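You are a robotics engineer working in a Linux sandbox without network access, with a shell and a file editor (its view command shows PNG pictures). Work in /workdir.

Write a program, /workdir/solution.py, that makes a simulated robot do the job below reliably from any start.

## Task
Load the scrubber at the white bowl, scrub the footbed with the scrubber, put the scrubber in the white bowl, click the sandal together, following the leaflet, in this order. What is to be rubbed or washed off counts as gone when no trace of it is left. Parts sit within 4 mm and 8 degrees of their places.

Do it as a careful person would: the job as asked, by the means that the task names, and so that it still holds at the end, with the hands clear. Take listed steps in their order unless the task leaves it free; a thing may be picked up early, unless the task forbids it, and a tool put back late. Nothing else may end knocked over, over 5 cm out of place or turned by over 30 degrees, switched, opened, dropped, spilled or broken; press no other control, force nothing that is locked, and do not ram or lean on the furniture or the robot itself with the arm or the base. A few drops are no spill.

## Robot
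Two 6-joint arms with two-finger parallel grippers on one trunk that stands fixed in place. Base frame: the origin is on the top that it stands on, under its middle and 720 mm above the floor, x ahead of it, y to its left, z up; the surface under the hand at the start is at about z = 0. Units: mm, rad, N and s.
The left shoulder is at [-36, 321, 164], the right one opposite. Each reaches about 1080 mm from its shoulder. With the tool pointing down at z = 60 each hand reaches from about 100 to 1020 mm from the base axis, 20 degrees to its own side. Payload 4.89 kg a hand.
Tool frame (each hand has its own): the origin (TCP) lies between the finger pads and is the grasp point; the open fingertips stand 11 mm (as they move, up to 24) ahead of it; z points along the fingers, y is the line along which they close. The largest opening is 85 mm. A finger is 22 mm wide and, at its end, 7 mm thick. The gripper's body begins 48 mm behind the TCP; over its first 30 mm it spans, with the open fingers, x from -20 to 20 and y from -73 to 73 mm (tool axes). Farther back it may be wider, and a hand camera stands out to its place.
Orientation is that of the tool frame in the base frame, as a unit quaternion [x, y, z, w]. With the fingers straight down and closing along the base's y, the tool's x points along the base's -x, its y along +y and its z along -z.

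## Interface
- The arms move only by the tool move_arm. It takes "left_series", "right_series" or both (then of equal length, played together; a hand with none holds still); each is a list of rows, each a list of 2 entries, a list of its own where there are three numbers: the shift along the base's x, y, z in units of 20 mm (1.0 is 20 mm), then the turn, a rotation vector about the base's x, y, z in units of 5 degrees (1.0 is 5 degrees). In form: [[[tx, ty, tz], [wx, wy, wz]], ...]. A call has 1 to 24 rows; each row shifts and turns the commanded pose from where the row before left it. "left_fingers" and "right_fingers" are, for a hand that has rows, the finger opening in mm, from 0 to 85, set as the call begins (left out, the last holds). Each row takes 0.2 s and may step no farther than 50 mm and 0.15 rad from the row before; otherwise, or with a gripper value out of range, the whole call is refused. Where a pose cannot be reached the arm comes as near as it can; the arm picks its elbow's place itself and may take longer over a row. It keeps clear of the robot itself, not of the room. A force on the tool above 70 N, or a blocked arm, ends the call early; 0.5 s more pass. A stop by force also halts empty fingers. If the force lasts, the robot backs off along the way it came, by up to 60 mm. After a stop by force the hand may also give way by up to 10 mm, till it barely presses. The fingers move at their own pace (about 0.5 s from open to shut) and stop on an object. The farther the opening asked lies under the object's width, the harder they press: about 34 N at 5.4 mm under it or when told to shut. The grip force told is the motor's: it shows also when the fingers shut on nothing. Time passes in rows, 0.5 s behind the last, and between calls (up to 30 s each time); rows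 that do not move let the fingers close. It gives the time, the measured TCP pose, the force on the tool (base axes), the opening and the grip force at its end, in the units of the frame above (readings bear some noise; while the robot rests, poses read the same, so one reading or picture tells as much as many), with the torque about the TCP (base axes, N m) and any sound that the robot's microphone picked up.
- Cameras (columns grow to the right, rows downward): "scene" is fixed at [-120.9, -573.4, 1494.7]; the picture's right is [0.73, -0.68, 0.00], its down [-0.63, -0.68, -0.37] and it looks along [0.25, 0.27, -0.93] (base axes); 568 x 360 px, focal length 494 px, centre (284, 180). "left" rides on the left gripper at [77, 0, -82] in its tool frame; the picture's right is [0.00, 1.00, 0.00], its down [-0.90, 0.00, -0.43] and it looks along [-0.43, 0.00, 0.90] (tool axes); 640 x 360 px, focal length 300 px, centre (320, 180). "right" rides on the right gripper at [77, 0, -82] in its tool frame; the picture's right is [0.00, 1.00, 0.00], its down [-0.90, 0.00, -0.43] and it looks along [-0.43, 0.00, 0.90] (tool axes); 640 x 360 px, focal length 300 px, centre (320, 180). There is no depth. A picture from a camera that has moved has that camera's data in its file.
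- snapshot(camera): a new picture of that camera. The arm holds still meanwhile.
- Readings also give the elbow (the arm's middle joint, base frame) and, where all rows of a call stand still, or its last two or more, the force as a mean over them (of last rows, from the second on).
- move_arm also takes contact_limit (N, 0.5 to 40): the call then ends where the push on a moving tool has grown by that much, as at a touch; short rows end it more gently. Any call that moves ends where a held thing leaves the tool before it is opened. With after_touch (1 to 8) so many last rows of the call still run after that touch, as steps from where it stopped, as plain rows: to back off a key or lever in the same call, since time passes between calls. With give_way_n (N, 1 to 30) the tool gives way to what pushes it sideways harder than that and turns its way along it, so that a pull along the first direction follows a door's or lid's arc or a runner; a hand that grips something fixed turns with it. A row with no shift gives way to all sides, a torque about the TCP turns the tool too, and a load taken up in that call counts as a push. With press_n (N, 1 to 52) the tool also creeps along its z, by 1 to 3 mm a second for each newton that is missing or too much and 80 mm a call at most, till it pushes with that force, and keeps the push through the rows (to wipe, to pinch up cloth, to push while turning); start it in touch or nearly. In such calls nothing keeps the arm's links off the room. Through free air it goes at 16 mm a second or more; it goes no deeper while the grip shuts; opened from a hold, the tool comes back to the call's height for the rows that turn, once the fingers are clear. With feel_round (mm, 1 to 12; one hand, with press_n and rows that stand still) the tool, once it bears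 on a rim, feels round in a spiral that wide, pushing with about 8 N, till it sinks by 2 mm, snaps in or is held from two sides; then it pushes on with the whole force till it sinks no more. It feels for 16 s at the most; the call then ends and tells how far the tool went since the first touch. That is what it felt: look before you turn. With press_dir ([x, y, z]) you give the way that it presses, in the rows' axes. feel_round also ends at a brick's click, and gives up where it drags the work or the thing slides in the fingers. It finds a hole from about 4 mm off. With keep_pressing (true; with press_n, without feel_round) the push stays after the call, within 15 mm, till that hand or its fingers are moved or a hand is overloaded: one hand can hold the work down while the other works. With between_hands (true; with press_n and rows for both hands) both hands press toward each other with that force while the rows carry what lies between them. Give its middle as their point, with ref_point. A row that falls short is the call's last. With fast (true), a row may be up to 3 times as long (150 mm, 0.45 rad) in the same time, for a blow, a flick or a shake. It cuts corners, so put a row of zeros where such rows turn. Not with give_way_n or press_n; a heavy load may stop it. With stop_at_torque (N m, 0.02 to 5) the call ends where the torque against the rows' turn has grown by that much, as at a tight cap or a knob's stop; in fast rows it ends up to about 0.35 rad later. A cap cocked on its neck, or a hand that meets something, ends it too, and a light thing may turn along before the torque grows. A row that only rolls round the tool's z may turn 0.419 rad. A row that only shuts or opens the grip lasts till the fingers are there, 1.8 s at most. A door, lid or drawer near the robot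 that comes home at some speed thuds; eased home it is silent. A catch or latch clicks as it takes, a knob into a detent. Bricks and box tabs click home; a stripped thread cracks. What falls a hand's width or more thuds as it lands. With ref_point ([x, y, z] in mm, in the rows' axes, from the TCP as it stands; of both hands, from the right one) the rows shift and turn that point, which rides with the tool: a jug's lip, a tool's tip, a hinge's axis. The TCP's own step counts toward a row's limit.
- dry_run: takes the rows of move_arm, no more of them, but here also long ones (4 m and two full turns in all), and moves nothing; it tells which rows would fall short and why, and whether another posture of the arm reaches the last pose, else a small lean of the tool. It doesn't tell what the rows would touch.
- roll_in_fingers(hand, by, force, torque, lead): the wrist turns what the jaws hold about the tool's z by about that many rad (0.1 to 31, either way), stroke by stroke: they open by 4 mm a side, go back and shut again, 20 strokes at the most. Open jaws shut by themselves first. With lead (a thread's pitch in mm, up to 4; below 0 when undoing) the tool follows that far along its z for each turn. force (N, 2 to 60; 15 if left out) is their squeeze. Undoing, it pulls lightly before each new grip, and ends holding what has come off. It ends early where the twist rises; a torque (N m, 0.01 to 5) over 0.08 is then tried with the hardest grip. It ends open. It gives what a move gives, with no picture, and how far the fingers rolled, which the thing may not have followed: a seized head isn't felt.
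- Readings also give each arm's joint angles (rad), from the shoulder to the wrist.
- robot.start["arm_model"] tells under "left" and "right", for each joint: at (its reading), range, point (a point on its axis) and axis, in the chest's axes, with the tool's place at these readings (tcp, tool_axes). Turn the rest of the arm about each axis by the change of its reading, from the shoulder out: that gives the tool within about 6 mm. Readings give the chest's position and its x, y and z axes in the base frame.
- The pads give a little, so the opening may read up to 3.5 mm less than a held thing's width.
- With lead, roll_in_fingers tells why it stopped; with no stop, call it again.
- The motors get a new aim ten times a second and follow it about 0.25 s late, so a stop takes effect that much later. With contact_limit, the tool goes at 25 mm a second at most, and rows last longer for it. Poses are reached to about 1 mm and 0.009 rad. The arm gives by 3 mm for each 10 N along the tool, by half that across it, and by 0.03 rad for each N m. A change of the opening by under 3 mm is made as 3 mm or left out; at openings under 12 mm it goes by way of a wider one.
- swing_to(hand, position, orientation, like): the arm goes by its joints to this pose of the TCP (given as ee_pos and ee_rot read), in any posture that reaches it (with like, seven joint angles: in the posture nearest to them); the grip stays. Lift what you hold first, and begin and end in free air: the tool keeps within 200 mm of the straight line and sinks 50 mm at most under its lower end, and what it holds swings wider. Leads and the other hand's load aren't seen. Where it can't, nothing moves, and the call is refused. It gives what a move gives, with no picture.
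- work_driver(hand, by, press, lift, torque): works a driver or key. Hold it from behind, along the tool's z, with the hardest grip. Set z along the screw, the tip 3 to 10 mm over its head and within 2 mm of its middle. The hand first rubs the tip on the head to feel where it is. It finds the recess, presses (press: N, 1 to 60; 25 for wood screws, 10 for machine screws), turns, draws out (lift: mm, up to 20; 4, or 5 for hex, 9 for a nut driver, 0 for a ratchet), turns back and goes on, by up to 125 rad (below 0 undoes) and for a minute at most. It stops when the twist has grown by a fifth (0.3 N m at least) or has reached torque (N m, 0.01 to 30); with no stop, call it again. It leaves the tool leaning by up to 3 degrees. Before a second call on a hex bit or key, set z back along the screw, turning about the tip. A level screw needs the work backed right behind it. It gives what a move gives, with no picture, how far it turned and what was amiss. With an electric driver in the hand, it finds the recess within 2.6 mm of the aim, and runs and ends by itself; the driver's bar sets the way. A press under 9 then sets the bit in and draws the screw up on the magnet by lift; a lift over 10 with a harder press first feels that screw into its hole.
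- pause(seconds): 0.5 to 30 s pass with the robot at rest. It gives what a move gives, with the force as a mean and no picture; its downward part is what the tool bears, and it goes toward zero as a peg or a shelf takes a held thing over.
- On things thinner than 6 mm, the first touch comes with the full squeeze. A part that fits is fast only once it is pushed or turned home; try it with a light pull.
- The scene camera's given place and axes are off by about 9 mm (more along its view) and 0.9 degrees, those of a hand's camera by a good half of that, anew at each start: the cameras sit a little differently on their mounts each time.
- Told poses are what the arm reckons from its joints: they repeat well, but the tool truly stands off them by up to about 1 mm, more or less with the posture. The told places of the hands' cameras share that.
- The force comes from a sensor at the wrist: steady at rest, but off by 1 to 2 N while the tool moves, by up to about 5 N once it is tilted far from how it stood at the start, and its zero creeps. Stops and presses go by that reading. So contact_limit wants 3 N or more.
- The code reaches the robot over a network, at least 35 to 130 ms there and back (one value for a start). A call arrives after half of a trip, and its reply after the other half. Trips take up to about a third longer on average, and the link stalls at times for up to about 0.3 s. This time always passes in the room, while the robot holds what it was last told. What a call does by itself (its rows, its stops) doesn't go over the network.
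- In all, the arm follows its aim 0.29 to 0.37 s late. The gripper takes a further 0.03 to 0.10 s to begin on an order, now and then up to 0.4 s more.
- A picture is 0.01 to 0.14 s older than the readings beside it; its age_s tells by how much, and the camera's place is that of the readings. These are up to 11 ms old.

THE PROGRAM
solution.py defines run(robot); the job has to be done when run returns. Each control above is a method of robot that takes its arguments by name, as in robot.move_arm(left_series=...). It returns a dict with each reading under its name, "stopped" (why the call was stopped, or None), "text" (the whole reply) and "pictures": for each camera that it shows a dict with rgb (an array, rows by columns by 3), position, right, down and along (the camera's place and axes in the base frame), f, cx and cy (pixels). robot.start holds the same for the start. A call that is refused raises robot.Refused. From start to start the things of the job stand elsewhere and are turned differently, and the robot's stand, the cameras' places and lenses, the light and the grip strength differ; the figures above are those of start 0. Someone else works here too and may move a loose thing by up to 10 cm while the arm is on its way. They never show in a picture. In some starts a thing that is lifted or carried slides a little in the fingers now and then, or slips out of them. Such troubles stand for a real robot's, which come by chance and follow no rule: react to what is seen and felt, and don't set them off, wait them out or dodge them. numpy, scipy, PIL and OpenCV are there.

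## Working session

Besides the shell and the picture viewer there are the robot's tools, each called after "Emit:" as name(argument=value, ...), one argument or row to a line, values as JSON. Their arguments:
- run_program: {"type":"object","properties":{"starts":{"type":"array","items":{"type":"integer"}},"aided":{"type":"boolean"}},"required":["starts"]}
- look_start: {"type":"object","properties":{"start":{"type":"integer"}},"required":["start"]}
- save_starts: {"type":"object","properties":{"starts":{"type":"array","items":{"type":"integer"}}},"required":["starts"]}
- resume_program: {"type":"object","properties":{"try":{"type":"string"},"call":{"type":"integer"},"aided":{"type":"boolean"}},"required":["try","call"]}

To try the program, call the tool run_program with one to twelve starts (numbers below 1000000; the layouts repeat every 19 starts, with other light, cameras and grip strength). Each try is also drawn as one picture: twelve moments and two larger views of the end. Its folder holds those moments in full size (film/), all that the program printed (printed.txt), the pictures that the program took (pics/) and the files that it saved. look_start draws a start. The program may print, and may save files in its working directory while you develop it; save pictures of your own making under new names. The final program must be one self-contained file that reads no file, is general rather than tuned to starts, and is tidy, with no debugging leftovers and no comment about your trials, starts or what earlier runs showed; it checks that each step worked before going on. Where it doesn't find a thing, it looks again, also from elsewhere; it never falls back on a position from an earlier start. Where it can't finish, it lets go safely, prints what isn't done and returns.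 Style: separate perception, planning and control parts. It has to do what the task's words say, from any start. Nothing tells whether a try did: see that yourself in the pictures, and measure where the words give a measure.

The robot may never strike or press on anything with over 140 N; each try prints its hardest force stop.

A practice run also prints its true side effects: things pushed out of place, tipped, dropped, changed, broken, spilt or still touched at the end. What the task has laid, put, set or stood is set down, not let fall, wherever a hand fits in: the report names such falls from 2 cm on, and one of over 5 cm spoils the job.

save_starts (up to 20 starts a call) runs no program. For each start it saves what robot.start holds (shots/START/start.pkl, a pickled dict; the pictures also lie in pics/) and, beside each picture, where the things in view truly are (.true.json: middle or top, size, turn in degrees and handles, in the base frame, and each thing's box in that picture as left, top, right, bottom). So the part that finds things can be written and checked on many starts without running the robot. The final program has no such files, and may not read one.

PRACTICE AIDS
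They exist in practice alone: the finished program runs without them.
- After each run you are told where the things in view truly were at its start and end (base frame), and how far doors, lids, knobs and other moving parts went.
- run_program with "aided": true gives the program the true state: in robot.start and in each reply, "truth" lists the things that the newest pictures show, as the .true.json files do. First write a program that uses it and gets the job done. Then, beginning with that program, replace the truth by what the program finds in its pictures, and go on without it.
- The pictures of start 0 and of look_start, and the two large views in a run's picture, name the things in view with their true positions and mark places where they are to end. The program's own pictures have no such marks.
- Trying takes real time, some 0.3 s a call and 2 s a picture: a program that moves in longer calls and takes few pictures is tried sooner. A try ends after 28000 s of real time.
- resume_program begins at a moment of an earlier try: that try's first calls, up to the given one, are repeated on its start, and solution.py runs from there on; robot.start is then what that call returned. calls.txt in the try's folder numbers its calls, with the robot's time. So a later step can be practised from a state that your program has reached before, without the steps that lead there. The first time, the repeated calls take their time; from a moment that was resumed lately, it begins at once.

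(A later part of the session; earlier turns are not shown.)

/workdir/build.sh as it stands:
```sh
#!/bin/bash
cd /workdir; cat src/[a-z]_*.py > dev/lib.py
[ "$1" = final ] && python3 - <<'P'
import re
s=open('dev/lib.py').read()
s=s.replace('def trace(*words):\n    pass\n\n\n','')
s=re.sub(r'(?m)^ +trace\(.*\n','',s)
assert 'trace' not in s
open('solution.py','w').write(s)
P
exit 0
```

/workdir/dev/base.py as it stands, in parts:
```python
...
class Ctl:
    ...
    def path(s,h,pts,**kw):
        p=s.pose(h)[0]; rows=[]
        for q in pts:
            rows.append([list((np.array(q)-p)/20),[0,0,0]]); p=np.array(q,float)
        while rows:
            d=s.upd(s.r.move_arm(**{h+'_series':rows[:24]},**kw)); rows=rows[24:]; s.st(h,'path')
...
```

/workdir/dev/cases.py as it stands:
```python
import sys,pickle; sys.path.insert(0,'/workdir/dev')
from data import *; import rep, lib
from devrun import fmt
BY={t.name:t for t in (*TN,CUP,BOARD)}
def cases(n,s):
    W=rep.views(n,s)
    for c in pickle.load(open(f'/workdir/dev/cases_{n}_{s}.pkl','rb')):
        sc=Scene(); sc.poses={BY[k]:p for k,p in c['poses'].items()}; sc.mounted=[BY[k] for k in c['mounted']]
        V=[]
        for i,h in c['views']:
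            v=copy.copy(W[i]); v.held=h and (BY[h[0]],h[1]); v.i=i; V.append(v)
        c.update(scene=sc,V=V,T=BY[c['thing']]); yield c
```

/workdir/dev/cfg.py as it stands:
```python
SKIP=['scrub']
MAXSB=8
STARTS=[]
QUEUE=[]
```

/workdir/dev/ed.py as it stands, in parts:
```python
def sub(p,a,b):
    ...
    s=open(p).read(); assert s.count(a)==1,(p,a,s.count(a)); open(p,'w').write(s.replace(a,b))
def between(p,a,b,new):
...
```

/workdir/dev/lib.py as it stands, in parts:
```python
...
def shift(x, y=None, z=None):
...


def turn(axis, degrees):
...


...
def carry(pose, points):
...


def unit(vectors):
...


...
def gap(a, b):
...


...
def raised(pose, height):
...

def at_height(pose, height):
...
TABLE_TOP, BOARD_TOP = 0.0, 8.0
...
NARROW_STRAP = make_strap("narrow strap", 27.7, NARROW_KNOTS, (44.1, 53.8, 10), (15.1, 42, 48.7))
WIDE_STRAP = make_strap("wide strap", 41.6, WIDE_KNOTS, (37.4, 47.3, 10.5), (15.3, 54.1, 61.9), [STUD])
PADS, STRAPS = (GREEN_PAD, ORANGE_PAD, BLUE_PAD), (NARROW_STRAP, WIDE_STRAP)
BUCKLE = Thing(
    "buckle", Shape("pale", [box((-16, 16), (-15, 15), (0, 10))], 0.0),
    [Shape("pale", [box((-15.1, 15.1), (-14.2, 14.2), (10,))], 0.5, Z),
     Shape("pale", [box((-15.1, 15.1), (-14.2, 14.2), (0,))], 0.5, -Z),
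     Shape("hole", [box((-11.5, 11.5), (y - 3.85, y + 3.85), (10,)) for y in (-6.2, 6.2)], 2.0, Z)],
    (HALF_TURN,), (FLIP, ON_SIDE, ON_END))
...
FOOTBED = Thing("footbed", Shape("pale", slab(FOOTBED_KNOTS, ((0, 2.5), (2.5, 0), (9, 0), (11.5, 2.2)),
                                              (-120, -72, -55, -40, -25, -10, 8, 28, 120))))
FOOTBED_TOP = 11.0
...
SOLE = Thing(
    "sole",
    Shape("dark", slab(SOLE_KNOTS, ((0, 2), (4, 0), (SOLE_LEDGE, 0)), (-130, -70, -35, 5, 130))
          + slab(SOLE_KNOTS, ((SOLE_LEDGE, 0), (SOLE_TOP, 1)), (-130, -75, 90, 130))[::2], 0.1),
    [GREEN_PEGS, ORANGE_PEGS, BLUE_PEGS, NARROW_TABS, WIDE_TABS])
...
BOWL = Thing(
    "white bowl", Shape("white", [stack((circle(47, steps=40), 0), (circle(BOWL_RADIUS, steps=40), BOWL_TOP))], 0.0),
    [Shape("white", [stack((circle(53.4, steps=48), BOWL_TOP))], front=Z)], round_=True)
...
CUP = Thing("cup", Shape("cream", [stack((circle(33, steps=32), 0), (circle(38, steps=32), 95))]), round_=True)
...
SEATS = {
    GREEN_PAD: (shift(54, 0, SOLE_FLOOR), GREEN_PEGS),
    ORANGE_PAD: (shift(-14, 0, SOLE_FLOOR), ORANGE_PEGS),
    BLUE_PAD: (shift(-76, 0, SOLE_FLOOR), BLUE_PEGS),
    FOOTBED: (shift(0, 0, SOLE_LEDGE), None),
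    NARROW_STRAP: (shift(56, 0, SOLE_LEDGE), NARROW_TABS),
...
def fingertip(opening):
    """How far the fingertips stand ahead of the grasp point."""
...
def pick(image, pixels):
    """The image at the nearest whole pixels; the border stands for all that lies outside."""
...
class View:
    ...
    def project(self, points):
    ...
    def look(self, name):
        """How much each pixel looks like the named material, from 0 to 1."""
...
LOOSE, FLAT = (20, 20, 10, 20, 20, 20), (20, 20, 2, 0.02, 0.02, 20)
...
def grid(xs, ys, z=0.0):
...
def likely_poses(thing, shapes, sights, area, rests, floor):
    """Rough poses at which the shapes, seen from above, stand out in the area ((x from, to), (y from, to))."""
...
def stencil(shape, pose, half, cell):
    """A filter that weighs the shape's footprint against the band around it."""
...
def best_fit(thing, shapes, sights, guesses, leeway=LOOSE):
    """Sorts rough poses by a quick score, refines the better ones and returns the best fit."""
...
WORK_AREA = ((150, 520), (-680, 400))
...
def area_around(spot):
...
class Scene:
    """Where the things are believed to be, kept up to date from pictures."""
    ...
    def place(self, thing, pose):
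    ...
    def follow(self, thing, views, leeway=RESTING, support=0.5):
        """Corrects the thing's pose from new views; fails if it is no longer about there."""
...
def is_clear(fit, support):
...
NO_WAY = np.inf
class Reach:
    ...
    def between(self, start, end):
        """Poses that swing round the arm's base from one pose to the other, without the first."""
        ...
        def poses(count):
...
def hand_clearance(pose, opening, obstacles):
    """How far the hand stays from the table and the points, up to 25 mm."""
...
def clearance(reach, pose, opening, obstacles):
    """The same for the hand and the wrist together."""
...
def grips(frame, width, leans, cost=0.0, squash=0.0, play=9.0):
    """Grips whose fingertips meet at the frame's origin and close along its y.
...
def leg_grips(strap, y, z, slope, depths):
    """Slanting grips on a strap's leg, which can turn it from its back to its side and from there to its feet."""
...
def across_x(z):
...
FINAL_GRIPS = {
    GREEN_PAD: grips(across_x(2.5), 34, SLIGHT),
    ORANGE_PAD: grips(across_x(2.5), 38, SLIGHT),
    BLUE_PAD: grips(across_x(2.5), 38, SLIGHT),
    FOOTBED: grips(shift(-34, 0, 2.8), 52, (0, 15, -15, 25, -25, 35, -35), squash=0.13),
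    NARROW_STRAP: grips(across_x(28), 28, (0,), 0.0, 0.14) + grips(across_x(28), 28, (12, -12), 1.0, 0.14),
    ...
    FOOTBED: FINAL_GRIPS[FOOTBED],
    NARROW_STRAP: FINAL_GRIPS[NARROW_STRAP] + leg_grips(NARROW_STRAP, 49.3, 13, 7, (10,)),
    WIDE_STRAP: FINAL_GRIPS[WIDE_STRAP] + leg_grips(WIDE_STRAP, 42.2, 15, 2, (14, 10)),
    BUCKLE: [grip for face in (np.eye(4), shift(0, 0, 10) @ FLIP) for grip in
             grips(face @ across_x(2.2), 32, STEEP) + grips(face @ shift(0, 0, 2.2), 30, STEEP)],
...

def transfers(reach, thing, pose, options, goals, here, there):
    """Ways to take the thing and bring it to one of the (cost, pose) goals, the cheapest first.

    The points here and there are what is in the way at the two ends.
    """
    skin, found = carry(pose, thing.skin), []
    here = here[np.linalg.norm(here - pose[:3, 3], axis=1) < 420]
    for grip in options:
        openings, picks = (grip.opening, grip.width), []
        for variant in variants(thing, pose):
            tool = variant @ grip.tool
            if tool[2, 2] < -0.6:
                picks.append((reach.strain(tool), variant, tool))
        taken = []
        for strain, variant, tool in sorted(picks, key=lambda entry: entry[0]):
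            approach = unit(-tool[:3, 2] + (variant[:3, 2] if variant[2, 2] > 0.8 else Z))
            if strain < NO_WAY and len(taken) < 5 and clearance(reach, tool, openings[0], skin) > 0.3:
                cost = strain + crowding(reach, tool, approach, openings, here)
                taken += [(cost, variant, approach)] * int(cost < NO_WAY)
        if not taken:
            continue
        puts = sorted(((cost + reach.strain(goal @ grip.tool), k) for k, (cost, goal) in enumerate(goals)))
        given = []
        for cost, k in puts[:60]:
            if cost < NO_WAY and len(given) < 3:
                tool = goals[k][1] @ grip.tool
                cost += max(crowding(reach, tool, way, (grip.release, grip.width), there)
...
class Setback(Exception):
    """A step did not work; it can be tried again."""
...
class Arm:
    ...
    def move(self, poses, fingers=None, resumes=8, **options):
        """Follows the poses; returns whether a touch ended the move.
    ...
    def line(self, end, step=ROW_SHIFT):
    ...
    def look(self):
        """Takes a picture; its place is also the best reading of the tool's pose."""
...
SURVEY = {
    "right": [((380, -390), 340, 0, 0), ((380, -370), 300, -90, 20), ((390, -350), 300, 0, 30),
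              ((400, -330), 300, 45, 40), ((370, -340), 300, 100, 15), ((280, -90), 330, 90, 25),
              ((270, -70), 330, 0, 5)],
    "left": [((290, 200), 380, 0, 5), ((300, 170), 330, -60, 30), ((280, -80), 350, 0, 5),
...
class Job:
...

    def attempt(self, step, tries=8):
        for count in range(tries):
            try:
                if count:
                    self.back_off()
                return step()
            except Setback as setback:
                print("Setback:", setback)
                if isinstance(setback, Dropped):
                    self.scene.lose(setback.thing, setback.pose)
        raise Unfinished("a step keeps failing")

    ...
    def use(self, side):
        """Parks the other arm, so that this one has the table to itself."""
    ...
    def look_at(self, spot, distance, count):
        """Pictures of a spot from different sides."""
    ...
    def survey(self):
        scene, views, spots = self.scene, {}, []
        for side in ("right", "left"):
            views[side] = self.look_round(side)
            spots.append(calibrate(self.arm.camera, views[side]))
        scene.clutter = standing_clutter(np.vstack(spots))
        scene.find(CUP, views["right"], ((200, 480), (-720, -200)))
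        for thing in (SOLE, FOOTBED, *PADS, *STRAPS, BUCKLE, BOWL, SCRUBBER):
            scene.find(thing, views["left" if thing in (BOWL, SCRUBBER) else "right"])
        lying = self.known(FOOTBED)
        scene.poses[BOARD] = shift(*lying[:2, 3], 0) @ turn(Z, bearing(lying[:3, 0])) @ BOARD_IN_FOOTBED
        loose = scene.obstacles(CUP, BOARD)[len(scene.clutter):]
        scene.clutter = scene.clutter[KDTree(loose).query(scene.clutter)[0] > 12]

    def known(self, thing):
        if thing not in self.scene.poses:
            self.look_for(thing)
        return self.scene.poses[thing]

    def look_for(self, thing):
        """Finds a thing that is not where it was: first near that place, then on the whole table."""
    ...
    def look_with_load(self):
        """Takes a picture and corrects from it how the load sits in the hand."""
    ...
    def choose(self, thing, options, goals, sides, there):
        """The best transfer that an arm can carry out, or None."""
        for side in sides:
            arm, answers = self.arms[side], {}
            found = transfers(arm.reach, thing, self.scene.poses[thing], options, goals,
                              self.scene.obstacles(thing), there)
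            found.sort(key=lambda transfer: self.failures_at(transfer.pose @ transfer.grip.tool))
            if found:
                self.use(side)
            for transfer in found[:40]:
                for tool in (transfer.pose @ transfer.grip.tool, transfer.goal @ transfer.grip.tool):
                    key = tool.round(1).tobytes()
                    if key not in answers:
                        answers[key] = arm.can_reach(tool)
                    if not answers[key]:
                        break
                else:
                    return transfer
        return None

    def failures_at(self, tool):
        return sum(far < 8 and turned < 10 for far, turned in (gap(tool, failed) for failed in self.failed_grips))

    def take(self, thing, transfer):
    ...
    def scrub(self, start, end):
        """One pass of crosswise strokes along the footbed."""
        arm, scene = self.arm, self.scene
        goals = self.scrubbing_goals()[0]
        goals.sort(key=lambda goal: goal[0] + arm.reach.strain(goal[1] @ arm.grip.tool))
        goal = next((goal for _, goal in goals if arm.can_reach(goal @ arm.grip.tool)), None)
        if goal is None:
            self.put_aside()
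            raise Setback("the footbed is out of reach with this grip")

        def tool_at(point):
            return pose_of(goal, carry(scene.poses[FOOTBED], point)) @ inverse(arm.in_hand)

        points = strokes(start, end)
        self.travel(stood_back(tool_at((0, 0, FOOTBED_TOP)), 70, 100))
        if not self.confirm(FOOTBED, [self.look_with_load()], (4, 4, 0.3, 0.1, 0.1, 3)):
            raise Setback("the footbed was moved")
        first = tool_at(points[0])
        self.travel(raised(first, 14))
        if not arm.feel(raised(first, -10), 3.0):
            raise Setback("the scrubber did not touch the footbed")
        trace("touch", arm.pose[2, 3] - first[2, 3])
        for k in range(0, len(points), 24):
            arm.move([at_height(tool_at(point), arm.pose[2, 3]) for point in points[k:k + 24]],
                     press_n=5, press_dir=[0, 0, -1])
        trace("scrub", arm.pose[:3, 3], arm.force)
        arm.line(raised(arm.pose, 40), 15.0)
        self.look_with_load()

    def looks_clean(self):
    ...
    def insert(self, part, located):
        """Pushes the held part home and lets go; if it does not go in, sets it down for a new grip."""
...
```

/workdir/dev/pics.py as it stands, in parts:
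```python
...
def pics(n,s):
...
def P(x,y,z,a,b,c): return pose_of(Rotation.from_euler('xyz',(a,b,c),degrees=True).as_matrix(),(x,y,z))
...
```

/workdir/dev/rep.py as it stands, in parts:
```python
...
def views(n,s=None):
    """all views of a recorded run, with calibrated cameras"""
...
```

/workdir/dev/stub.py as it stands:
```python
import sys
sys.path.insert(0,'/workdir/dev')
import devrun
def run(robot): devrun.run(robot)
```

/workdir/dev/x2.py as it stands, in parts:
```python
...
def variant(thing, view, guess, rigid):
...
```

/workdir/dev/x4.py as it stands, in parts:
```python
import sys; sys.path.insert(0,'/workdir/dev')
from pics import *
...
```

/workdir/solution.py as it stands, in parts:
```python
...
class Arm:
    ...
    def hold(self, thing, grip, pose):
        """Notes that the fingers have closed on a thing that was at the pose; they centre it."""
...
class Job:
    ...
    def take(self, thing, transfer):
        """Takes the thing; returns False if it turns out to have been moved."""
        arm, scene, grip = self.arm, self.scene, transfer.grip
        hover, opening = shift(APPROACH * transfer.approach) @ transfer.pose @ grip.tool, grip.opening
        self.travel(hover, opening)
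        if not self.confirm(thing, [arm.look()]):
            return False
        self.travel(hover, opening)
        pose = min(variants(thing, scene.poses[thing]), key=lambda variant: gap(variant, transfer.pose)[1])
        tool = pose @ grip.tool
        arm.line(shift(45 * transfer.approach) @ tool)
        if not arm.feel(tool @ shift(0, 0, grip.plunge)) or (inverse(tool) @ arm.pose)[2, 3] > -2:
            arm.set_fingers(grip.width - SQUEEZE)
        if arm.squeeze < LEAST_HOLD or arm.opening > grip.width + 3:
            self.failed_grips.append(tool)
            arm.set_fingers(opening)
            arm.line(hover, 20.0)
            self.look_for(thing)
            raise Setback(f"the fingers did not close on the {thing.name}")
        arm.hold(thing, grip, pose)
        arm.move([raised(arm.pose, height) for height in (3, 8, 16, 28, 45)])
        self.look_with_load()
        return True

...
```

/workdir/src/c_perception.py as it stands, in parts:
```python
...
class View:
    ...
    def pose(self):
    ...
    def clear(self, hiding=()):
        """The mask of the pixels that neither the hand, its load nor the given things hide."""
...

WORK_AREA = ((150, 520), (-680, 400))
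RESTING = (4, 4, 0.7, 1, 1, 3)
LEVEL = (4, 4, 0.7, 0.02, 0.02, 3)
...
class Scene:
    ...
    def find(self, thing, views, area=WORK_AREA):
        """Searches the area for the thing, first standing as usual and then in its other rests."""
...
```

View /workdir/v/m.png

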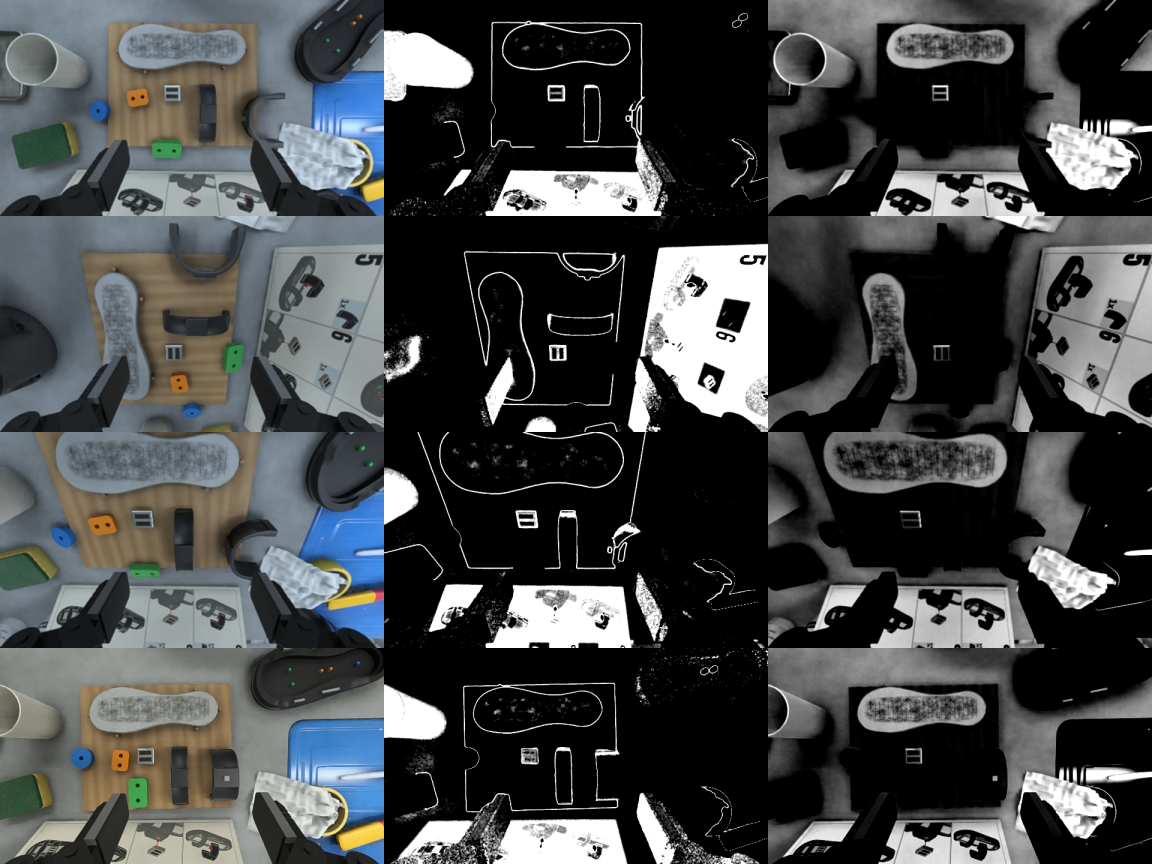

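```bash
cd /workdir && cat > /tmp/e1.py <<'E'
import sys; sys.path.insert(0,'/workdir/dev')
from ed import *
# A: way in
sub('L','''def transfers(reach, thing, pose, options, goals, here, there):''','''def way_in(tool, opening, pose, skin):
    """The side from which the open hand gets round a thing: from above if it can, else along the fingers."""
    upward = pose[:3, 2] if pose[2, 2] > 0.8 else Z

    def room(way):
        return min(1.0, *(hand_clearance(shift(back * way) @ tool, opening, skin) for back in (8, 16, 24, 32)))

    return max((unit(upward - tool[:3, 2]), -tool[:3, 2]), key=room)


def same_bite(tool, other):
    """Whether the fingertips stand at much the same places at the two tool poses."""
    tips = carry(tool - other, (0, 0, fingertip(0)))
    return np.linalg.norm(tips) < 8 and abs(tool[:3, 1] @ other[:3, 1]) > np.cos(np.radians(20))


def transfers(reach, thing, pose, options, goals, here, there):''')
sub('L','''            approach = unit(-tool[:3, 2] + (variant[:3, 2] if variant[2, 2] > 0.8 else Z))
            if strain < NO_WAY and len(taken) < 5 and clearance(reach, tool, openings[0], skin) > 0.3:
''','''            if strain < NO_WAY and len(taken) < 5 and clearance(reach, tool, openings[0], skin) > 0.3:
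                approach = way_in(tool, openings[0], variant, skin)
''')
# E: shallow grips
sub('L','''    NARROW_STRAP: FINAL_GRIPS[NARROW_STRAP] + leg_grips(NARROW_STRAP, 49.3, 13, 7, (10,)),
    WIDE_STRAP: FINAL_GRIPS[WIDE_STRAP] + leg_grips(WIDE_STRAP, 42.2, 15, 2, (14, 10)),
''','''    NARROW_STRAP: FINAL_GRIPS[NARROW_STRAP] + grips(across_x(39), 28, (0,), 1.5, 0.14)
    + leg_grips(NARROW_STRAP, 49.3, 13, 7, (10,)),
    WIDE_STRAP: FINAL_GRIPS[WIDE_STRAP] + grips(across_x(52), 42, (0,), 1.5, 0.12)
    + leg_grips(WIDE_STRAP, 42.2, 15, 2, (14, 10)),
''')
# B: failures
sub('J','''            found.sort(key=lambda transfer: self.failures_at(transfer.pose @ transfer.grip.tool))
''','''            found = sorted((transfer for transfer in found if self.failures(transfer) < 2), key=self.failures)
''')
sub('J','''    def failures_at(self, tool):
        return sum(far < 8 and turned < 10 for far, turned in (gap(tool, failed) for failed in self.failed_grips))
''','''    def failures(self, transfer):
        return sum(same_bite(transfer.pose @ transfer.grip.tool, failed) for failed in self.failed_grips)
''')
sub('J','''                return
        self.look_for(thing)
        raise Setback(f"there is no way''','''                return
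        self.failed_grips.clear()
        self.look_for(thing)
        raise Setback(f"there is no way''')
sub('J','def attempt(self, step, tries=8):','def attempt(self, step, tries=12):')
# C: lift
sub('J','''        arm.line(raised(arm.pose, 40), 15.0)
        self.look_with_load()
''','''        arm.move([raised(arm.pose, 12), raised(tool_at((0.6 * end, 0, FOOTBED_TOP)), 40)])
        self.look_with_load()
''')
# D: cup
sub('J','''    "right": [((380, -390), 340, 0, 0), ((380, -370), 300, -90, 20), ((390, -350), 300, 0, 30),
              ((400, -330), 300, 45, 40), ((370, -340), 300, 100, 15), ((280, -90), 330, 90, 25),
              ((270, -70), 330, 0, 5)],''','''    "right": [((340, -570), 360, 0, 5), ((380, -390), 340, 0, 0), ((380, -370), 300, -90, 20),
              ((390, -350), 300, 0, 30), ((400, -330), 300, 45, 40), ((370, -340), 300, 100, 15),
              ((280, -90), 330, 90, 25), ((270, -70), 330, 0, 5)],''')
sub('J','''        scene.find(CUP, views["right"], ((200, 480), (-720, -200)))
''','''        if not scene.find(CUP, views["right"], CUP_AREA):
            self.use("right")
            scene.find(CUP, self.look_at(np.r_[np.mean(CUP_AREA, axis=1), TABLE_TOP], 380, 3), CUP_AREA)
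''')
sub('P','''WORK_AREA = ((150, 520), (-680, 400))
''','''WORK_AREA, CUP_AREA = ((150, 520), (-680, 400)), ((200, 480), (-720, -320))
''')
E
python3 /tmp/e1.py && ./build.sh && python3 dev/x4.py 2>&1 | sed 's/np.float64//g' | cut -c1-130; grep -n "trace(" src/*.py
```

```text
4.8 25.5 (336.4 -277.3 36.9 | -169.6 -47.5 85.2) [(1.8), (1.8), (1.8), (1.8), (3.9), (9.5), (21.5), (25.0)] straight [(1.8), (1.8)
4.9 25.5 (431.0 -272.6 36.9 | 169.6 -47.5 100.6) [(1.2), (1.2), (1.2), (1.2), (3.8), (9.2), (21.6), (25.0)] straight [(1.2), (1.2)
7.9 25.5 (431.0 -272.6 36.9 | -169.6 47.5 -79.4) [(1.2), (1.2), (1.2), (1.2), (3.8), (9.2), (21.6), (25.0)] straight [(1.2), (1.2)
8.0 25.5 (336.4 -277.3 36.9 | 169.6 47.5 -94.8) [(1.8), (1.8), (1.8), (1.8), (3.9), (9.5), (21.5), (25.0)] straight [(1.8), (1.8),
wide
1.8 58 (379.7 -208.6 82.7 | -180.0 -0.0 179.7) [(8.2), (8.2), (8.2), (12.8), (22.8), (25.0), (25.0), (25.0)]
2.8 50 (379.7 -208.6 82.7 | -180.0 -0.0 179.7) [(4.2), (4.2), (5.5), (11.5), (21.5), (25.0), (25.0), (25.0)]
4.3 58 (379.7 -208.6 82.7 | 180.0 0.0 -0.3) [(8.2), (8.2), (8.2), (12.8), (22.8), (25.0), (25.0), (25.0)]
5.3 50 (379.7 -208.6 82.7 | 180.0 0.0 -0.3) [(4.2), (4.2), (5.5), (11.5), (21.5), (25.0), (25.0), (25.0)]
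5.9 25.5 (338.2 -179.7 39.7 | 177.0 -48.0 -88.1) [(2.8), (3.4), (3.4), (3.4), (3.8), (9.1), (17.4), (25.0)]
5.9 25.5 (421.5 -180.2 39.7 | -177.0 -48.0 -92.5) [(3.0), (3.4), (3.4), (3.4), (3.8), (9.0), (16.9), (25.0)]
6.9 17.5 (338.2 -179.7 39.7 | 177.0 -48.0 -88.1) [(1.4), (1.4), (1.4), (1.4), (3.7), (8.9), (17.3), (25.0)]
6.9 17.5 (421.5 -180.2 39.7 | -177.0 -48.0 -92.5) [(1.3), (1.3), (1.3), (1.3), (3.7), (9.0), (16.9), (25.0)]
7.1 25.5 (421.5 -180.2 39.7 | 177.0 48.0 87.5) [(3.0), (3.4), (3.4), (3.4), (3.8), (9.0), (16.9), (25.0)]
7.6 25.5 (338.2 -179.7 39.7 | -177.0 48.0 91.9) [(2.8), (3.4), (3.4), (3.4), (3.8), (9.1), (17.4), (25.0)]
8.1 17.5 (421.5 -180.2 39.7 | 177.0 48.0 87.5) [(1.3), (1.3), (1.3), (1.3), (3.7), (9.0), (16.9), (25.0)]
8.6 17.5 (338.2 -179.7 39.7 | -177.0 48.0 91.9) [(1.4), (1.4), (1.4), (1.4), (3.7), (8.9), (17.3), (25.0)]
src/f_job.py:25:def trace(*words):
src/f_job.py:172:        trace("in hand", arm.load.name, fit)
src/f_job.py:216:        trace("grip", thing.name, tool, gap(arm.pose, tool)[0], arm.opening, arm.squeeze, arm.force)
src/f_job.py:305:        trace("set down", thing.name, arm.pose[2, 3] - tool[2, 3], arm.force)
src/f_job.py:342:        trace("dip", arm.pose[2, 3] - tool[2, 3])
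src/f_job.py:379:        trace("touch", arm.pose[2, 3] - first[2, 3])
src/f_job.py:383:        trace("scrub", arm.pose[:3, 3], arm.force)
src/f_job.py:393:        trace("dirt", len(spots), seen * 100, *([spots.mean(axis=0)] if len(spots) else []))
src/f_job.py:482:            trace("felt", (arm.pose[:3, 3] - tool[:3, 3]) @ scene.poses[SOLE][:3, :3], arm.force, arm.snapped)
src/f_job.py:484:            trace("pressed", (reached[:3, 3] - tool[:3, 3]) @ scene.poses[SOLE][:3, :3], arm.force, arm.snapped)
src/f_job.py:500:        trace("seated", part.name, away, turned)
```

```bash
cd /workdir && python3 - <<'E'
import sys; sys.path.insert(0,'/workdir/dev')
from ed import *
sub('J','''        arm.hold(thing, grip, pose)
''','''        self.failed_grips.clear()
        arm.hold(thing, grip, pose)
''')
E
./build.sh && printf "SKIP=[]\nMAXSB=8\nSTARTS=[]\nQUEUE=[]\n" > dev/cfg.py && cp dev/stub.py solution.py
```

```text
(no output)
```

Emit:
run_program(
  starts=[242,239,238,240],
  aided=true,
)

```text
start 242: the program ran to its end; ended at 548 s after 372 calls; force stops 0; side effects: none; picture: runs/033_start242/film.png
truly, at the start (base frame, mm): scrubber middle [258.0, 137.0, 43.0], turned -74.0 degrees; white bowl middle [302.0, 305.0, 30.0], turned 47.0 degrees; footbed middle [256.0, -329.0, 22.0], turned -90.0 degrees; bowl top [302.0, 305.0, 5.0], turned 47.0 degrees; black sandal sole middle [230.0, 9.0, 15.0], turned 16.0 degrees; blue heel pad middle [432.0, -421.0, 14.0], turned -124.0 degrees; orange arch pad middle [451.0, -512.0, 6.0], turned 108.0 degrees; green ball pad middle [409.0, -364.0, 14.0], turned -90.0 degrees; wide strap middle [380.0, -209.0, 42.0], turned -90.0 degrees; narrow strap middle [380.0, -284.0, 33.0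], turned -90.0 degrees; silver buckle middle [341.0, -349.0, 13.0], turned -90.0 degrees; green screw cap middle [620.0, -610.0, 165.0], turned -90.0 degrees; white wipe middle [475.0, -91.0, 30.0], its own corners [[470.0, -13.0, 26.0], [408.0, -155.0, 1.0], [522.0, -179.0, 0.0], [494.0, -19.0, 24.0]], 58% lying open; blue screw cap middle [630.0, -720.0, 145.0], turned -90.0 degrees; yellow tape roll middle [480.0, -48.0, 15.0], turned -50.0 degrees; shoe soap bottle middle [620.0, -610.0, 85.0], turned -90.0 degrees
truly, at the end (base frame, mm): scrubber middle [302.0, 304.0, 48.0], turned -18.0 degrees; white bowl middle [302.0, 305.0, 30.0], turned 47.0 degrees; footbed middle [230.0, 9.0, 28.0], turned 16.0 degrees; bowl top [302.0, 305.0, 5.0], turned 47.0 degrees; black sandal sole middle [230.0, 9.0, 15.0], turned 16.0 degrees; wide strap middle [226.0, 8.0, 56.0], turned 16.0 degrees; narrow strap middle [283.0, 24.0, 47.0], turned 16.0 degrees; silver buckle middle [226.0, 8.0, 90.0], turned 16.0 degrees; steel pump dish middle [630.0, 242.0, 95.0], slid to -0.0 (shut 0.0, open 6.0)
truly, parts that move: stain remover spray trigger turns from 0 (shut) to 20 (open) degrees: -0 at the start, -0 to -0 on the way, -0 at the end; steel pump dish slides from 0 (shut) to 6 (open) mm: -0 at the start, -0 to -0 on the way, -0 at the end
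The job is done.

start 239: the program ran to its end; ended at 1292 s after 921 calls; force stops 0; side effects: none; picture: runs/033_start239/film.png
truly, at the start (base frame, mm): scrubber middle [241.0, 89.0, 43.0], turned -76.0 degrees; white bowl middle [256.0, 211.0, 30.0], turned 163.0 degrees; footbed middle [267.0, -406.0, 22.0], turned -90.0 degrees; black sandal sole middle [221.0, -83.0, 15.0], turned -44.0 degrees; blue heel pad middle [386.0, -563.0, 10.0], turned 108.0 degrees; orange arch pad middle [361.0, -489.0, 14.0], turned -80.0 degrees; green ball pad middle [458.0, -435.0, 13.0], turned 178.0 degrees; wide strap middle [400.0, -262.0, 29.0], turned 86.0 degrees; narrow strap middle [390.0, -360.0, 33.0], turned -90.0 degrees; silver buckle middle [352.0, -425.0, 13.0], turned -90.0 degrees; white wipe middle [475.0, -141.0, 30.0], its own corners [[470.0, -63.0, 26.0], [408.0, -205.0, 2.0], [522.0, -229.0, 0.0], [494.0, -69.0, 24.0]], 58% lying open; yellow tape roll middle [480.0, -98.0, 15.0], turned -50.0 degrees; pale blue toothbrush middle [415.0, 41.0, 7.0], turned 95.0 degrees; yellow hand brush middle [520.0, 12.0, 12.0], turned -73.0 degrees; horsehair polish brush middle [300.0, -930.0, 19.0], turned -78.0 degrees; steel dish for used swabs middle [300.0, -750.0, 9.0], turned -2.0 degrees
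truly, at the end (base frame, mm): scrubber middle [255.0, 210.0, 48.0], turned -27.0 degrees; white bowl middle [256.0, 211.0, 30.0], turned 163.0 degrees; footbed middle [222.0, -79.0, 28.0], turned -43.0 degrees; bowl top [256.0, 211.0, 5.0], turned 163.0 degrees; black sandal sole middle [222.0, -80.0, 15.0], turned -43.0 degrees; wide strap middle [219.0, -76.0, 56.0], turned -43.0 degrees; narrow strap middle [262.0, -118.0, 47.0], turned -43.0 degrees; silver buckle middle [222.0, -80.0, 94.0], turned -36.0 degrees
truly, parts that move: steel pump dish slides from 0 (shut) to 6 (open) mm: -0 at the start, -0 to -0 on the way, -0 at the end
Setback: the buckle slipped out of the fingers
Setback: the buckle is not to be seen
Setback: the buckle is not to be seen
Setback: the buckle is not to be seen
Setback: the buckle is not to be seen
Setback: the buckle is not to be seen
Setback: the buckle is not to be seen
Setback: the buckle is not to be seen
Setback: the buckle is not to be seen
in run
    try: (main or lib.run)(rec)
         ~~~~~~~~~~~~~~~~~^^^^^
  File "/workdir/dev/lib.py", line 1976, in run
    job.attempt(steps[0][1])
    ~~~~~~~~~~~^^^^^^^^^^^^^
  File "/workdir/dev/lib.py", line 1490, in attempt
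    print("Setback:", setback)
    ~~~~~^^^^^^^^^^^^^^^^^^^^^
  File "/workdir/dev/devrun.py", line 36, in pr
    if rec.sb>cfg.MAXSB: builtins.print(*w); raise DevCap('dev cap')
                                             ^^^^^^^^^^^^^^^^^^^^^^^
devrun.DevCap: dev cap

start 238: the program ran to its end; ended at 630 s after 416 calls; force stops 0; side effects: none; picture: runs/033_start238/film.png
truly, at the start (base frame, mm): scrubber middle [234.0, 104.0, 43.0], turned -87.0 degrees; white bowl middle [285.0, 231.0, 30.0], turned -79.0 degrees; footbed middle [245.0, -398.0, 22.0], turned -93.0 degrees; black sandal sole middle [316.0, -93.0, 15.0], turned 93.0 degrees; blue heel pad middle [404.0, -555.0, 13.0], turned -55.0 degrees; orange arch pad middle [328.0, -496.0, 14.0], turned -93.0 degrees; green ball pad middle [396.0, -440.0, 14.0], turned -93.0 degrees; wide strap middle [415.0, -290.0, 29.0], turned 59.0 degrees; narrow strap middle [370.0, -358.0, 33.0], turned -93.0 degrees; silver buckle middle [329.0, -421.0, 13.0], turned -93.0 degrees; white wipe middle [475.0, -141.0, 30.0], its own corners [[470.0, -63.0, 26.0], [408.0, -205.0, 2.0], [522.0, -229.0, 0.0], [494.0, -69.0, 24.0]], 58% lying open; yellow tape roll middle [480.0, -98.0, 15.0], turned -50.0 degrees; black left sandal middle [642.0, -68.0, 40.0], turned 45.0 degrees; yellow hand brush middle [520.0, 12.0, 12.0], turned -73.0 degrees; steel pump dish middle [630.0, 192.0, 95.0], slid to -0.0 (shut 0.0, open 6.0); pale blue toothbrush middle [415.0, 41.0, 7.0], turned 95.0 degrees
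truly, at the end (base frame, mm): scrubber middle [285.0, 230.0, 48.0], turned -29.0 degrees; white bowl middle [285.0, 231.0, 30.0], turned -79.0 degrees; footbed middle [316.0, -92.0, 28.0], turned 93.0 degrees; bowl top [285.0, 231.0, 5.0], turned -79.0 degrees; black sandal sole middle [317.0, -92.0, 15.0], turned 93.0 degrees; wide strap middle [317.0, -96.0, 56.0], turned -87.0 degrees; narrow strap middle [314.0, -36.0, 47.0], turned -87.0 degrees; silver buckle middle [317.0, -96.0, 90.0], turned -87.0 degrees
truly, parts that move: steel pump dish slides from 0 (shut) to 6 (open) mm: -0 at the start, -0 to -0 on the way, -0 at the end
The job is done.

start 240: the program ran to its end; ended at 557 s after 407 calls; force stops 0; side effects: none; picture: runs/033_start240/film.png
truly, at the start (base frame, mm): scrubber middle [245.0, 77.0, 43.0], turned -83.0 degrees; white bowl middle [288.0, 230.0, 30.0], turned -149.0 degrees; footbed middle [281.0, -382.0, 22.0], turned -93.0 degrees; black sandal sole middle [236.0, -85.0, 15.0], turned 157.0 degrees; blue heel pad middle [378.0, -565.0, 6.0], turned 180.0 degrees; orange arch pad middle [438.0, -395.0, 14.0], turned 146.0 degrees; green ball pad middle [436.0, -470.0, 14.0], turned 22.0 degrees; wide strap middle [409.0, -267.0, 42.0], turned -93.0 degrees; narrow strap middle [406.0, -342.0, 33.0], turned -93.0 degrees; silver buckle middle [365.0, -405.0, 13.0], turned -93.0 degrees; white wipe middle [475.0, -141.0, 30.0], its own corners [[470.0, -63.0, 26.0], [408.0, -205.0, 2.0], [522.0, -229.0, 0.0], [494.0, -69.0, 24.0]], 58% lying open; yellow tape roll middle [480.0, -98.0, 15.0], turned -50.0 degrees; yellow hand brush middle [520.0, 12.0, 12.0], turned -73.0 degrees; cream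 brush cup middle [310.0, -620.0, 48.0], turned -90.0 degrees; stain remover spray trigger middle [620.0, -891.0, 180.0], turned to -0.0 degrees (shut 0.0, open 20.0); steel dish for used swabs middle [300.0, -750.0, 9.0], turned -2.0 degrees
truly, at the end (base frame, mm): scrubber middle [287.0, 229.0, 48.0], turned -15.0 degrees; white bowl middle [288.0, 230.0, 30.0], turned -149.0 degrees; footbed middle [236.0, -86.0, 28.0], turned 156.0 degrees; bowl top [288.0, 230.0, 5.0], turned -149.0 degrees; black sandal sole middle [235.0, -86.0, 15.0], turned 157.0 degrees; wide strap middle [239.0, -88.0, 56.0], turned -23.0 degrees; narrow strap middle [184.0, -64.0, 47.0], turned -24.0 degrees; silver buckle middle [239.0, -88.0, 90.0], turned -23.0 degrees
truly, parts that move: stain remover spray trigger turns from 0 (shut) to 20 (open) degrees: -0 at the start, -0 to -0 on the way, -0 at the end; steel pump dish slides from 0 (shut) to 6 (open) mm: -0 at the start, -0 to -0 on the way, -0 at the end
The job is done.
```

```bash
cd /workdir && grep -n -A32 "put the wide strap in" runs/033_start239/log.txt | cut -c1-170; python3 dev/x5.py 33 239 395 480; grep -h "CUP\|cup" runs/033_start*/log.txt
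```

```text
140:381/72  PRINT Done: put the wide strap in
141-389/74  follow sole True [sup 0.63 n1029 (220.7 -78.6 0.2 | -0.0 -0.0 -43.4)] moved 0.7 0.1
142-392/75  follow buckle True [sup 0.92 n122 (351.3 -424.6 7.6 | 0.0 -0.0 90.0)] moved 1.2 1.3
143-395/75  grip buckle (351.3 -424.6 33.0 | 180.0 -0.0 -180.0) 0.4 32.1 28.6 [0.3, -0.7, 0.4]
144-398/76  in hand buckle [sup 0.72 n130 (-0.6 0.0 26.6 | -179.9 0.0 90.3) sq0.01]
145-400/76     ~ ['stopped in row 12 (right hand): the held thing left the tool; the commanded pose is now the measured one']
146-400/76  PRINT Setback: the buckle slipped out of the fingers
147-417/80  find buckle False [sup 0.41 n123 (286.7 -47.0 14.9 | 159.4 20.0 -32.7)] 
148-441/88  find buckle False [sup 0.48 n44 (396.7 105.2 13.8 | 29.7 32.6 22.4)] 
149-464/95  find buckle False [sup 0.42 n31 (280.3 405.0 16.2 | 168.2 1.2 97.9)] 
150-466/95  PRINT Setback: the buckle is not to be seen
151-482/99  find buckle False [sup 0.41 n120 (287.1 -47.4 13.2 | 154.9 17.5 -33.3)] 
152-506/107 find buckle False [sup 0.35 n36 (304.1 264.5 16.0 | 172.1 12.6 -72.7)] 
153-529/114 find buckle False [sup 0.39 n107 (396.6 114.8 9.0 | 12.5 37.3 61.2)] 
154-531/114 PRINT Setback: the buckle is not to be seen
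155-547/118 find buckle False [sup 0.42 n118 (287.3 -47.2 12.9 | 167.6 -27.2 -119.7)] 
156-571/126 find buckle False [sup 0.38 n87 (293.3 -40.3 9.0 | 138.4 -7.6 -89.0)] 
157-594/133 find buckle False [sup 0.45 n31 (281.3 402.9 17.5 | -175.8 1.4 -86.4)] 
158-596/133 PRINT Setback: the buckle is not to be seen
159-612/137 find buckle False [sup 0.41 n120 (287.0 -47.6 13.4 | 155.3 18.2 -33.1)] 
160-636/145 find buckle False [sup 0.31 n115 (292.1 -37.4 8.4 | -146.0 4.7 90.8)] 
161-659/152 find buckle False [sup 0.46 n31 (280.5 405.7 16.0 | 177.3 -7.9 1.0)] 
162-661/152 PRINT Setback: the buckle is not to be seen
163-677/156 find buckle False [sup 0.43 n120 (287.1 -47.4 13.1 | 155.9 18.2 -33.2)] 
164-701/164 find buckle False [sup 0.35 n90 (291.1 -35.6 7.5 | 152.4 -3.8 -89.3)] 
165-724/171 find buckle False [sup 0.44 n31 (280.5 404.8 16.4 | 179.6 4.7 -179.0)] 
166-726/171 PRINT Setback: the buckle is not to be seen
167-742/175 find buckle False [sup 0.42 n122 (286.9 -47.3 13.8 | -157.7 -17.5 146.6)] 
168-766/183 find buckle False [sup 0.35 n89 (291.2 -36.7 7.7 | 149.4 -7.2 -89.1)] 
169-789/190 find buckle False [sup 0.46 n31 (280.1 405.6 16.3 | 178.1 -10.7 1.8)] 
170-791/190 PRINT Setback: the buckle is not to be seen
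171-807/194 find buckle False [sup 0.48 n111 (287.3 -48.4 10.7 | -170.0 34.5 60.0)] 
172-831/202 find buckle False [sup 0.37 n88 (292.4 -40.1 9.4 | -144.4 12.0 90.0)] 
1.0 2.8 1.8 1.7 1.0 | call 398 594s 442_right 352 -425 78 tilt 0
d 3.3 1.6 d 1.3 1.0 | call 405 601s 449_right 199 -115 222 tilt 5
d 2.8 1.0 | call 409 605s 453_right 252 -104 221 tilt 5
d 4.6 0.9 | call 413 611s 457_right 174 -68 221 tilt 6
d 2.8 0.9 | call 417 614s 461_right 232 -45 222 tilt 25
4.4 1.0 | call 420 620s 464_right 352 -570 266 tilt 20
1.7 1.0 | call 423 623s 468_right 414 -390 243 tilt 26
3.1 1.0 | call 426 627s 471_right 380 -337 204 tilt 5
3.1 1.0 | call 429 631s 474_right 324 -349 194 tilt 4
1.9 1.0 | call 432 634s 477_right 331 -399 180 tilt 15
2.5 1.0 | call 435 638s 480_right 373 -356 204 tilt 10
1.9 1.0 | call 438 641s 483_right 280 -154 227 tilt 1
3.1 1.0 | call 441 645s 486_right 285 -70 235 tilt 20
1.6 3.2 1.6 0.9 | call 446 652s 491_left 300 200 285 tilt 20
2.6 0.9 | call 449 656s 495_left 260 240 220 tilt 5
2.8 0.9 | call 452 660s 498_left 293 -80 255 tilt 20
4.8 0.9 | call 455 666s 501_left 395 -192 205 tilt 11
2.4 0.9 | call 458 669s 504_left 341 -218 188 tilt 9
3.2 0.9 | call 461 673s 507_left 318 -299 224 tilt 10
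3.0 0.9 | call 464 677s 510_left 340 -280 206 tilt 15
1.8 4.2 d 3.2 0.9 | call 470 688s 516_right 200 -116 222 tilt 6
d 2.7 1.0 | call 474 691s 521_right 252 -104 221 tilt 6
d 4.6 1.0 | call 478 697s 525_right 175 -68 220 tilt 5
 48/14  find cup True [sup 0.73 n272 (309.7 -619.8 3.6 | -0.0 0.0 -3.9)] 
 48/14  find cup True [sup 0.73 n294 (308.7 -619.0 3.2 | -0.0 0.0 -3.1)] 
 48/14  find cup True [sup 0.79 n290 (309.2 -619.9 3.1 | -0.0 0.0 -2.6)] 
 48/14  find cup True [sup 0.80 n355 (309.7 -569.9 3.9 | -0.0 -0.0 -0.9)] 
```

```bash
cd /workdir && python3 dev/mont.py v/m.png 2 1 runs/033_start239/pics/{449,453,457,461}_right.png; sed -n '/^def likely_poses/,/^def stencil/p' src/c_perception.py | head -5
```

```text
def likely_poses(thing, shapes, sights, area, rests, floor):
    """Rough poses at which the shapes, seen from above, stand out in the area ((x from, to), (y from, to))."""
    cell, found = 3.0, []
    half = int(thing.radius / cell) + 7
    cells = grid(*[np.arange(low - half * cell, high + half * cell, cell) for low, high in area])
```

View /workdir/v/m.png

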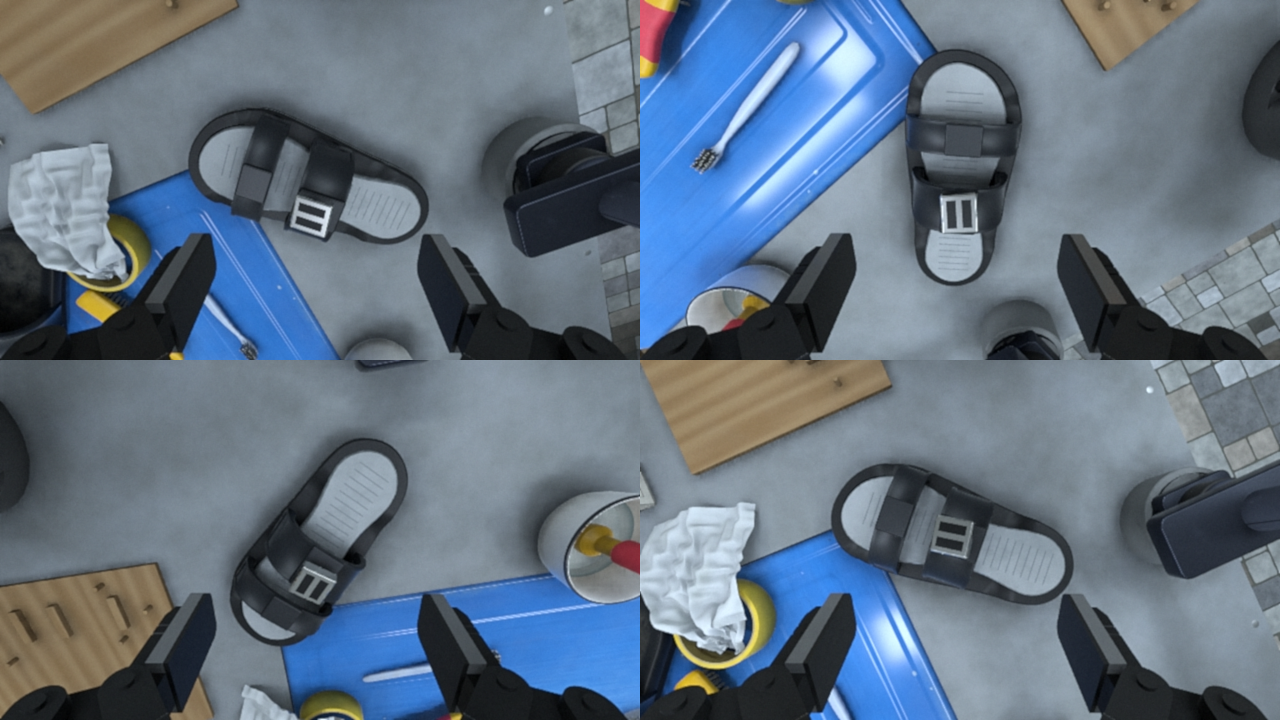

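```bash
cd /workdir && python3 - <<'E'
import sys; sys.path.insert(0,'/workdir/dev')
from ed import *
between('P','''    def find(self, thing, views, area=WORK_AREA):''','''    def follow(self''','''    def floors(self, thing, area):
        """The areas and heights at which a thing may rest; a fallen part may also lie on the sandal."""
        usual = 2 * BOARD_TOP if thing is FOOTBED else BOARD_TOP - 2 if thing in SEATS else TABLE_TOP
        under = [SOLE] + [part for part in self.mounted if part in STRAPS]
        if thing not in self.fallen or thing not in SEATS or SOLE not in self.poses:
            under = []
        tops = [carry(self.poses[other], other.body.corners)[:, 2].max() for other in under]
        return [(area, usual)] + [(area_around(self.poses[SOLE][:3, 3]), top) for top in tops]

    def find(self, thing, views, area=WORK_AREA):
        """Searches the area for the thing, first standing as usual and then in its other rests."""
        shapes, leeway = self.shapes(thing), FLAT if thing in (SOLE, BOWL, CUP) else LOOSE
        others = (SOLE, *STRAPS) if thing in STRAPS else ()
        sights, unmasked = self.sights(thing, views, others), self.sights(thing, views)
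        fits = []
        for (within, floor), rest in itertools.product(self.floors(thing, area), thing.rests):
            guesses = likely_poses(thing, shapes, unmasked if floor > 20 else sights, within, rest, floor)
            if thing in self.fallen and not fits:
                guesses += [at_height(self.fallen[thing], z) for z in (0, 8, 16, 22, 33)]
            fits.append(best_fit(thing, shapes, unmasked, guesses, leeway))
            if is_clear(fits[-1], 0.7):
                break
        best = max(fits, key=lambda fit: fit.support * (fit.seen > 30))
        if is_clear(best, 0.52):
            self.place(thing, best.pose)
        return is_clear(best, 0.52)

''')
between('P','''def likely_poses(''','''def stencil(''','''def likely_poses(thing, shapes, sights, area, rest, floor):
    """Rough poses at which the shapes, seen from above, stand out in the area ((x from, to), (y from, to))."""
    shown = [shape for shape in shapes if shape.weight and (shape.front is None or rest[2, :3] @ shape.front > 0.5)]
    if not shown:
        return []
    cell = 3.0
    half = int(thing.radius / cell) + 7
    cells = grid(*[np.arange(low - half * cell, high + half * cell, cell) for low, high in area])
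    shares, sizes = [], [(stencil(shape, rest, half, cell) > 0).sum() ** 0.75 for shape in shown]
    for shape in shown:
        total, seen = np.zeros(cells.shape[:2]), np.zeros(cells.shape[:2])
        level = cells + (floor + carry(rest, shape.corners)[:, 2].mean()) * Z
        for view, clear in sights:
            pixels = view.project(level)
            total += pick(view.look(shape.look), pixels) * pick(clear, pixels)
            seen += pick(clear, pixels)
        shares.append((total / (seen + 0.3)).astype(np.float32))
    upright = rest[2, 2] > 0.99
    whole = 1 if upright and thing.round else 180 if upright and len(thing.alike) > 1 else 360
    yaws = np.arange(0, whole, min(15, 500 // thing.radius))
    scores = np.array([np.average([cv2.filter2D(share, -1, stencil(shape, turn(Z, yaw) @ rest, half, cell))
                                   for shape, share in zip(shown, shares)], axis=0, weights=sizes) for yaw in yaws])
    peaks = scores == maximum_filter(scores, (3, 5, 5), mode=("wrap", "nearest", "nearest"))
    peaks[:, :half] = peaks[:, -half:] = peaks[:, :, :half] = peaks[:, :, -half:] = False
    places = np.argwhere(peaks & (scores > 0.04))
    best = places[np.argsort(-scores[tuple(places.T)])[:int(10 + thing.radius / 2)]]
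    return [shift(cells[i, j] + floor * Z) @ turn(Z, yaws[k]) @ rest for k, i, j in best]


''')
E
sed -i 's/\[:7\])$/[:(8 if n>=33 and h=="right" else 7)])/' dev/pics.py dev/rep.py; grep -n ":(8" dev/pics.py dev/rep.py
./build.sh && cat > dev/x8.py <<'E'
import sys; sys.path.insert(0,'/workdir/dev')
from pics import *
import lib
W=pics(33,239); V={w.call:w for w in W}
def scene():
    sc=Scene(); sc.poses[SOLE]=P(220.7,-78.6,0,0,0,-43.4)
    for t in (*PADS,FOOTBED,*STRAPS): sc.poses[t]=sc.poses[SOLE]@SEATS[t][0]; sc.mounted.append(t)
    sc.fallen[BUCKLE]=P(218,-76,106,0,0,-43); return sc
o=lib.is_clear
for grp,area in (((449,453,457,461),area_around((218,-76))),((464,468,471,474,477,480,483,486),WORK_AREA),((491,495,498,501,504,507,510),WORK_AREA)):
    seen=[]; lib.is_clear=lambda fit,s:(seen.append(fit),o(fit,s))[1]
    sc=scene(); t=time.time(); r=sc.find(BUCKLE,[V[c] for c in grp],area); print(r,round(time.time()-t,1),fmt(seen[-1]),[round(f.support,2) for f in seen])
E
python3 dev/x8.py
```

```text
dev/pics.py:12:    for h in cams: cams[h].spots=calibrate(cams[h],[w for w in W if w.hand==h][:(8 if n>=33 and h=="right" else 7)])
dev/pics.py:20:    for t in (SOLE,FOOTBED,*PADS,*STRAPS,BUCKLE): sc.find(t,W[:(8 if n>=33 and h=="right" else 7)])
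dev/rep.py:28:        for h in cams: lib.calibrate(cams[h],[w for w in W if w.hand==h][:(8 if n>=33 and h=="right" else 7)])
True 1.6 [sup 0.89 n370 (219.4 -78.8 89.6 | 1.4 -17.3 143.8)] [np.float64(0.21), np.float64(0.41), 0.0, 0.0, np.float64(0.18), np.float64(0.27), 0.0, 0.0, np.float64(0.28), np.float64(0.31), 0.0, 0.0, np.float64(0.89), np.float64(0.89), np.float64(0.89)]
True 1.5 [sup 0.89 n187 (220.0 -79.3 89.2 | 2.3 -12.9 143.7)] [np.float64(0.46), np.float64(0.32), 0.0, 0.0, np.float64(0.29), np.float64(0.37), 0.0, 0.0, np.float64(0.34), np.float64(0.44), 0.0, 0.0, np.float64(0.89), np.float64(0.89), np.float64(0.89)]
True 1.8 [sup 0.79 n280 (219.7 -78.5 89.2 | -0.2 -15.9 144.2)] [np.float64(0.41), np.float64(0.4), 0.0, 0.0, np.float64(0.19), np.float64(0.41), 0.0, 0.0, np.float64(0.16), np.float64(0.26), 0.0, 0.0, np.float64(0.79), np.float64(0.79), np.float64(0.79)]
```

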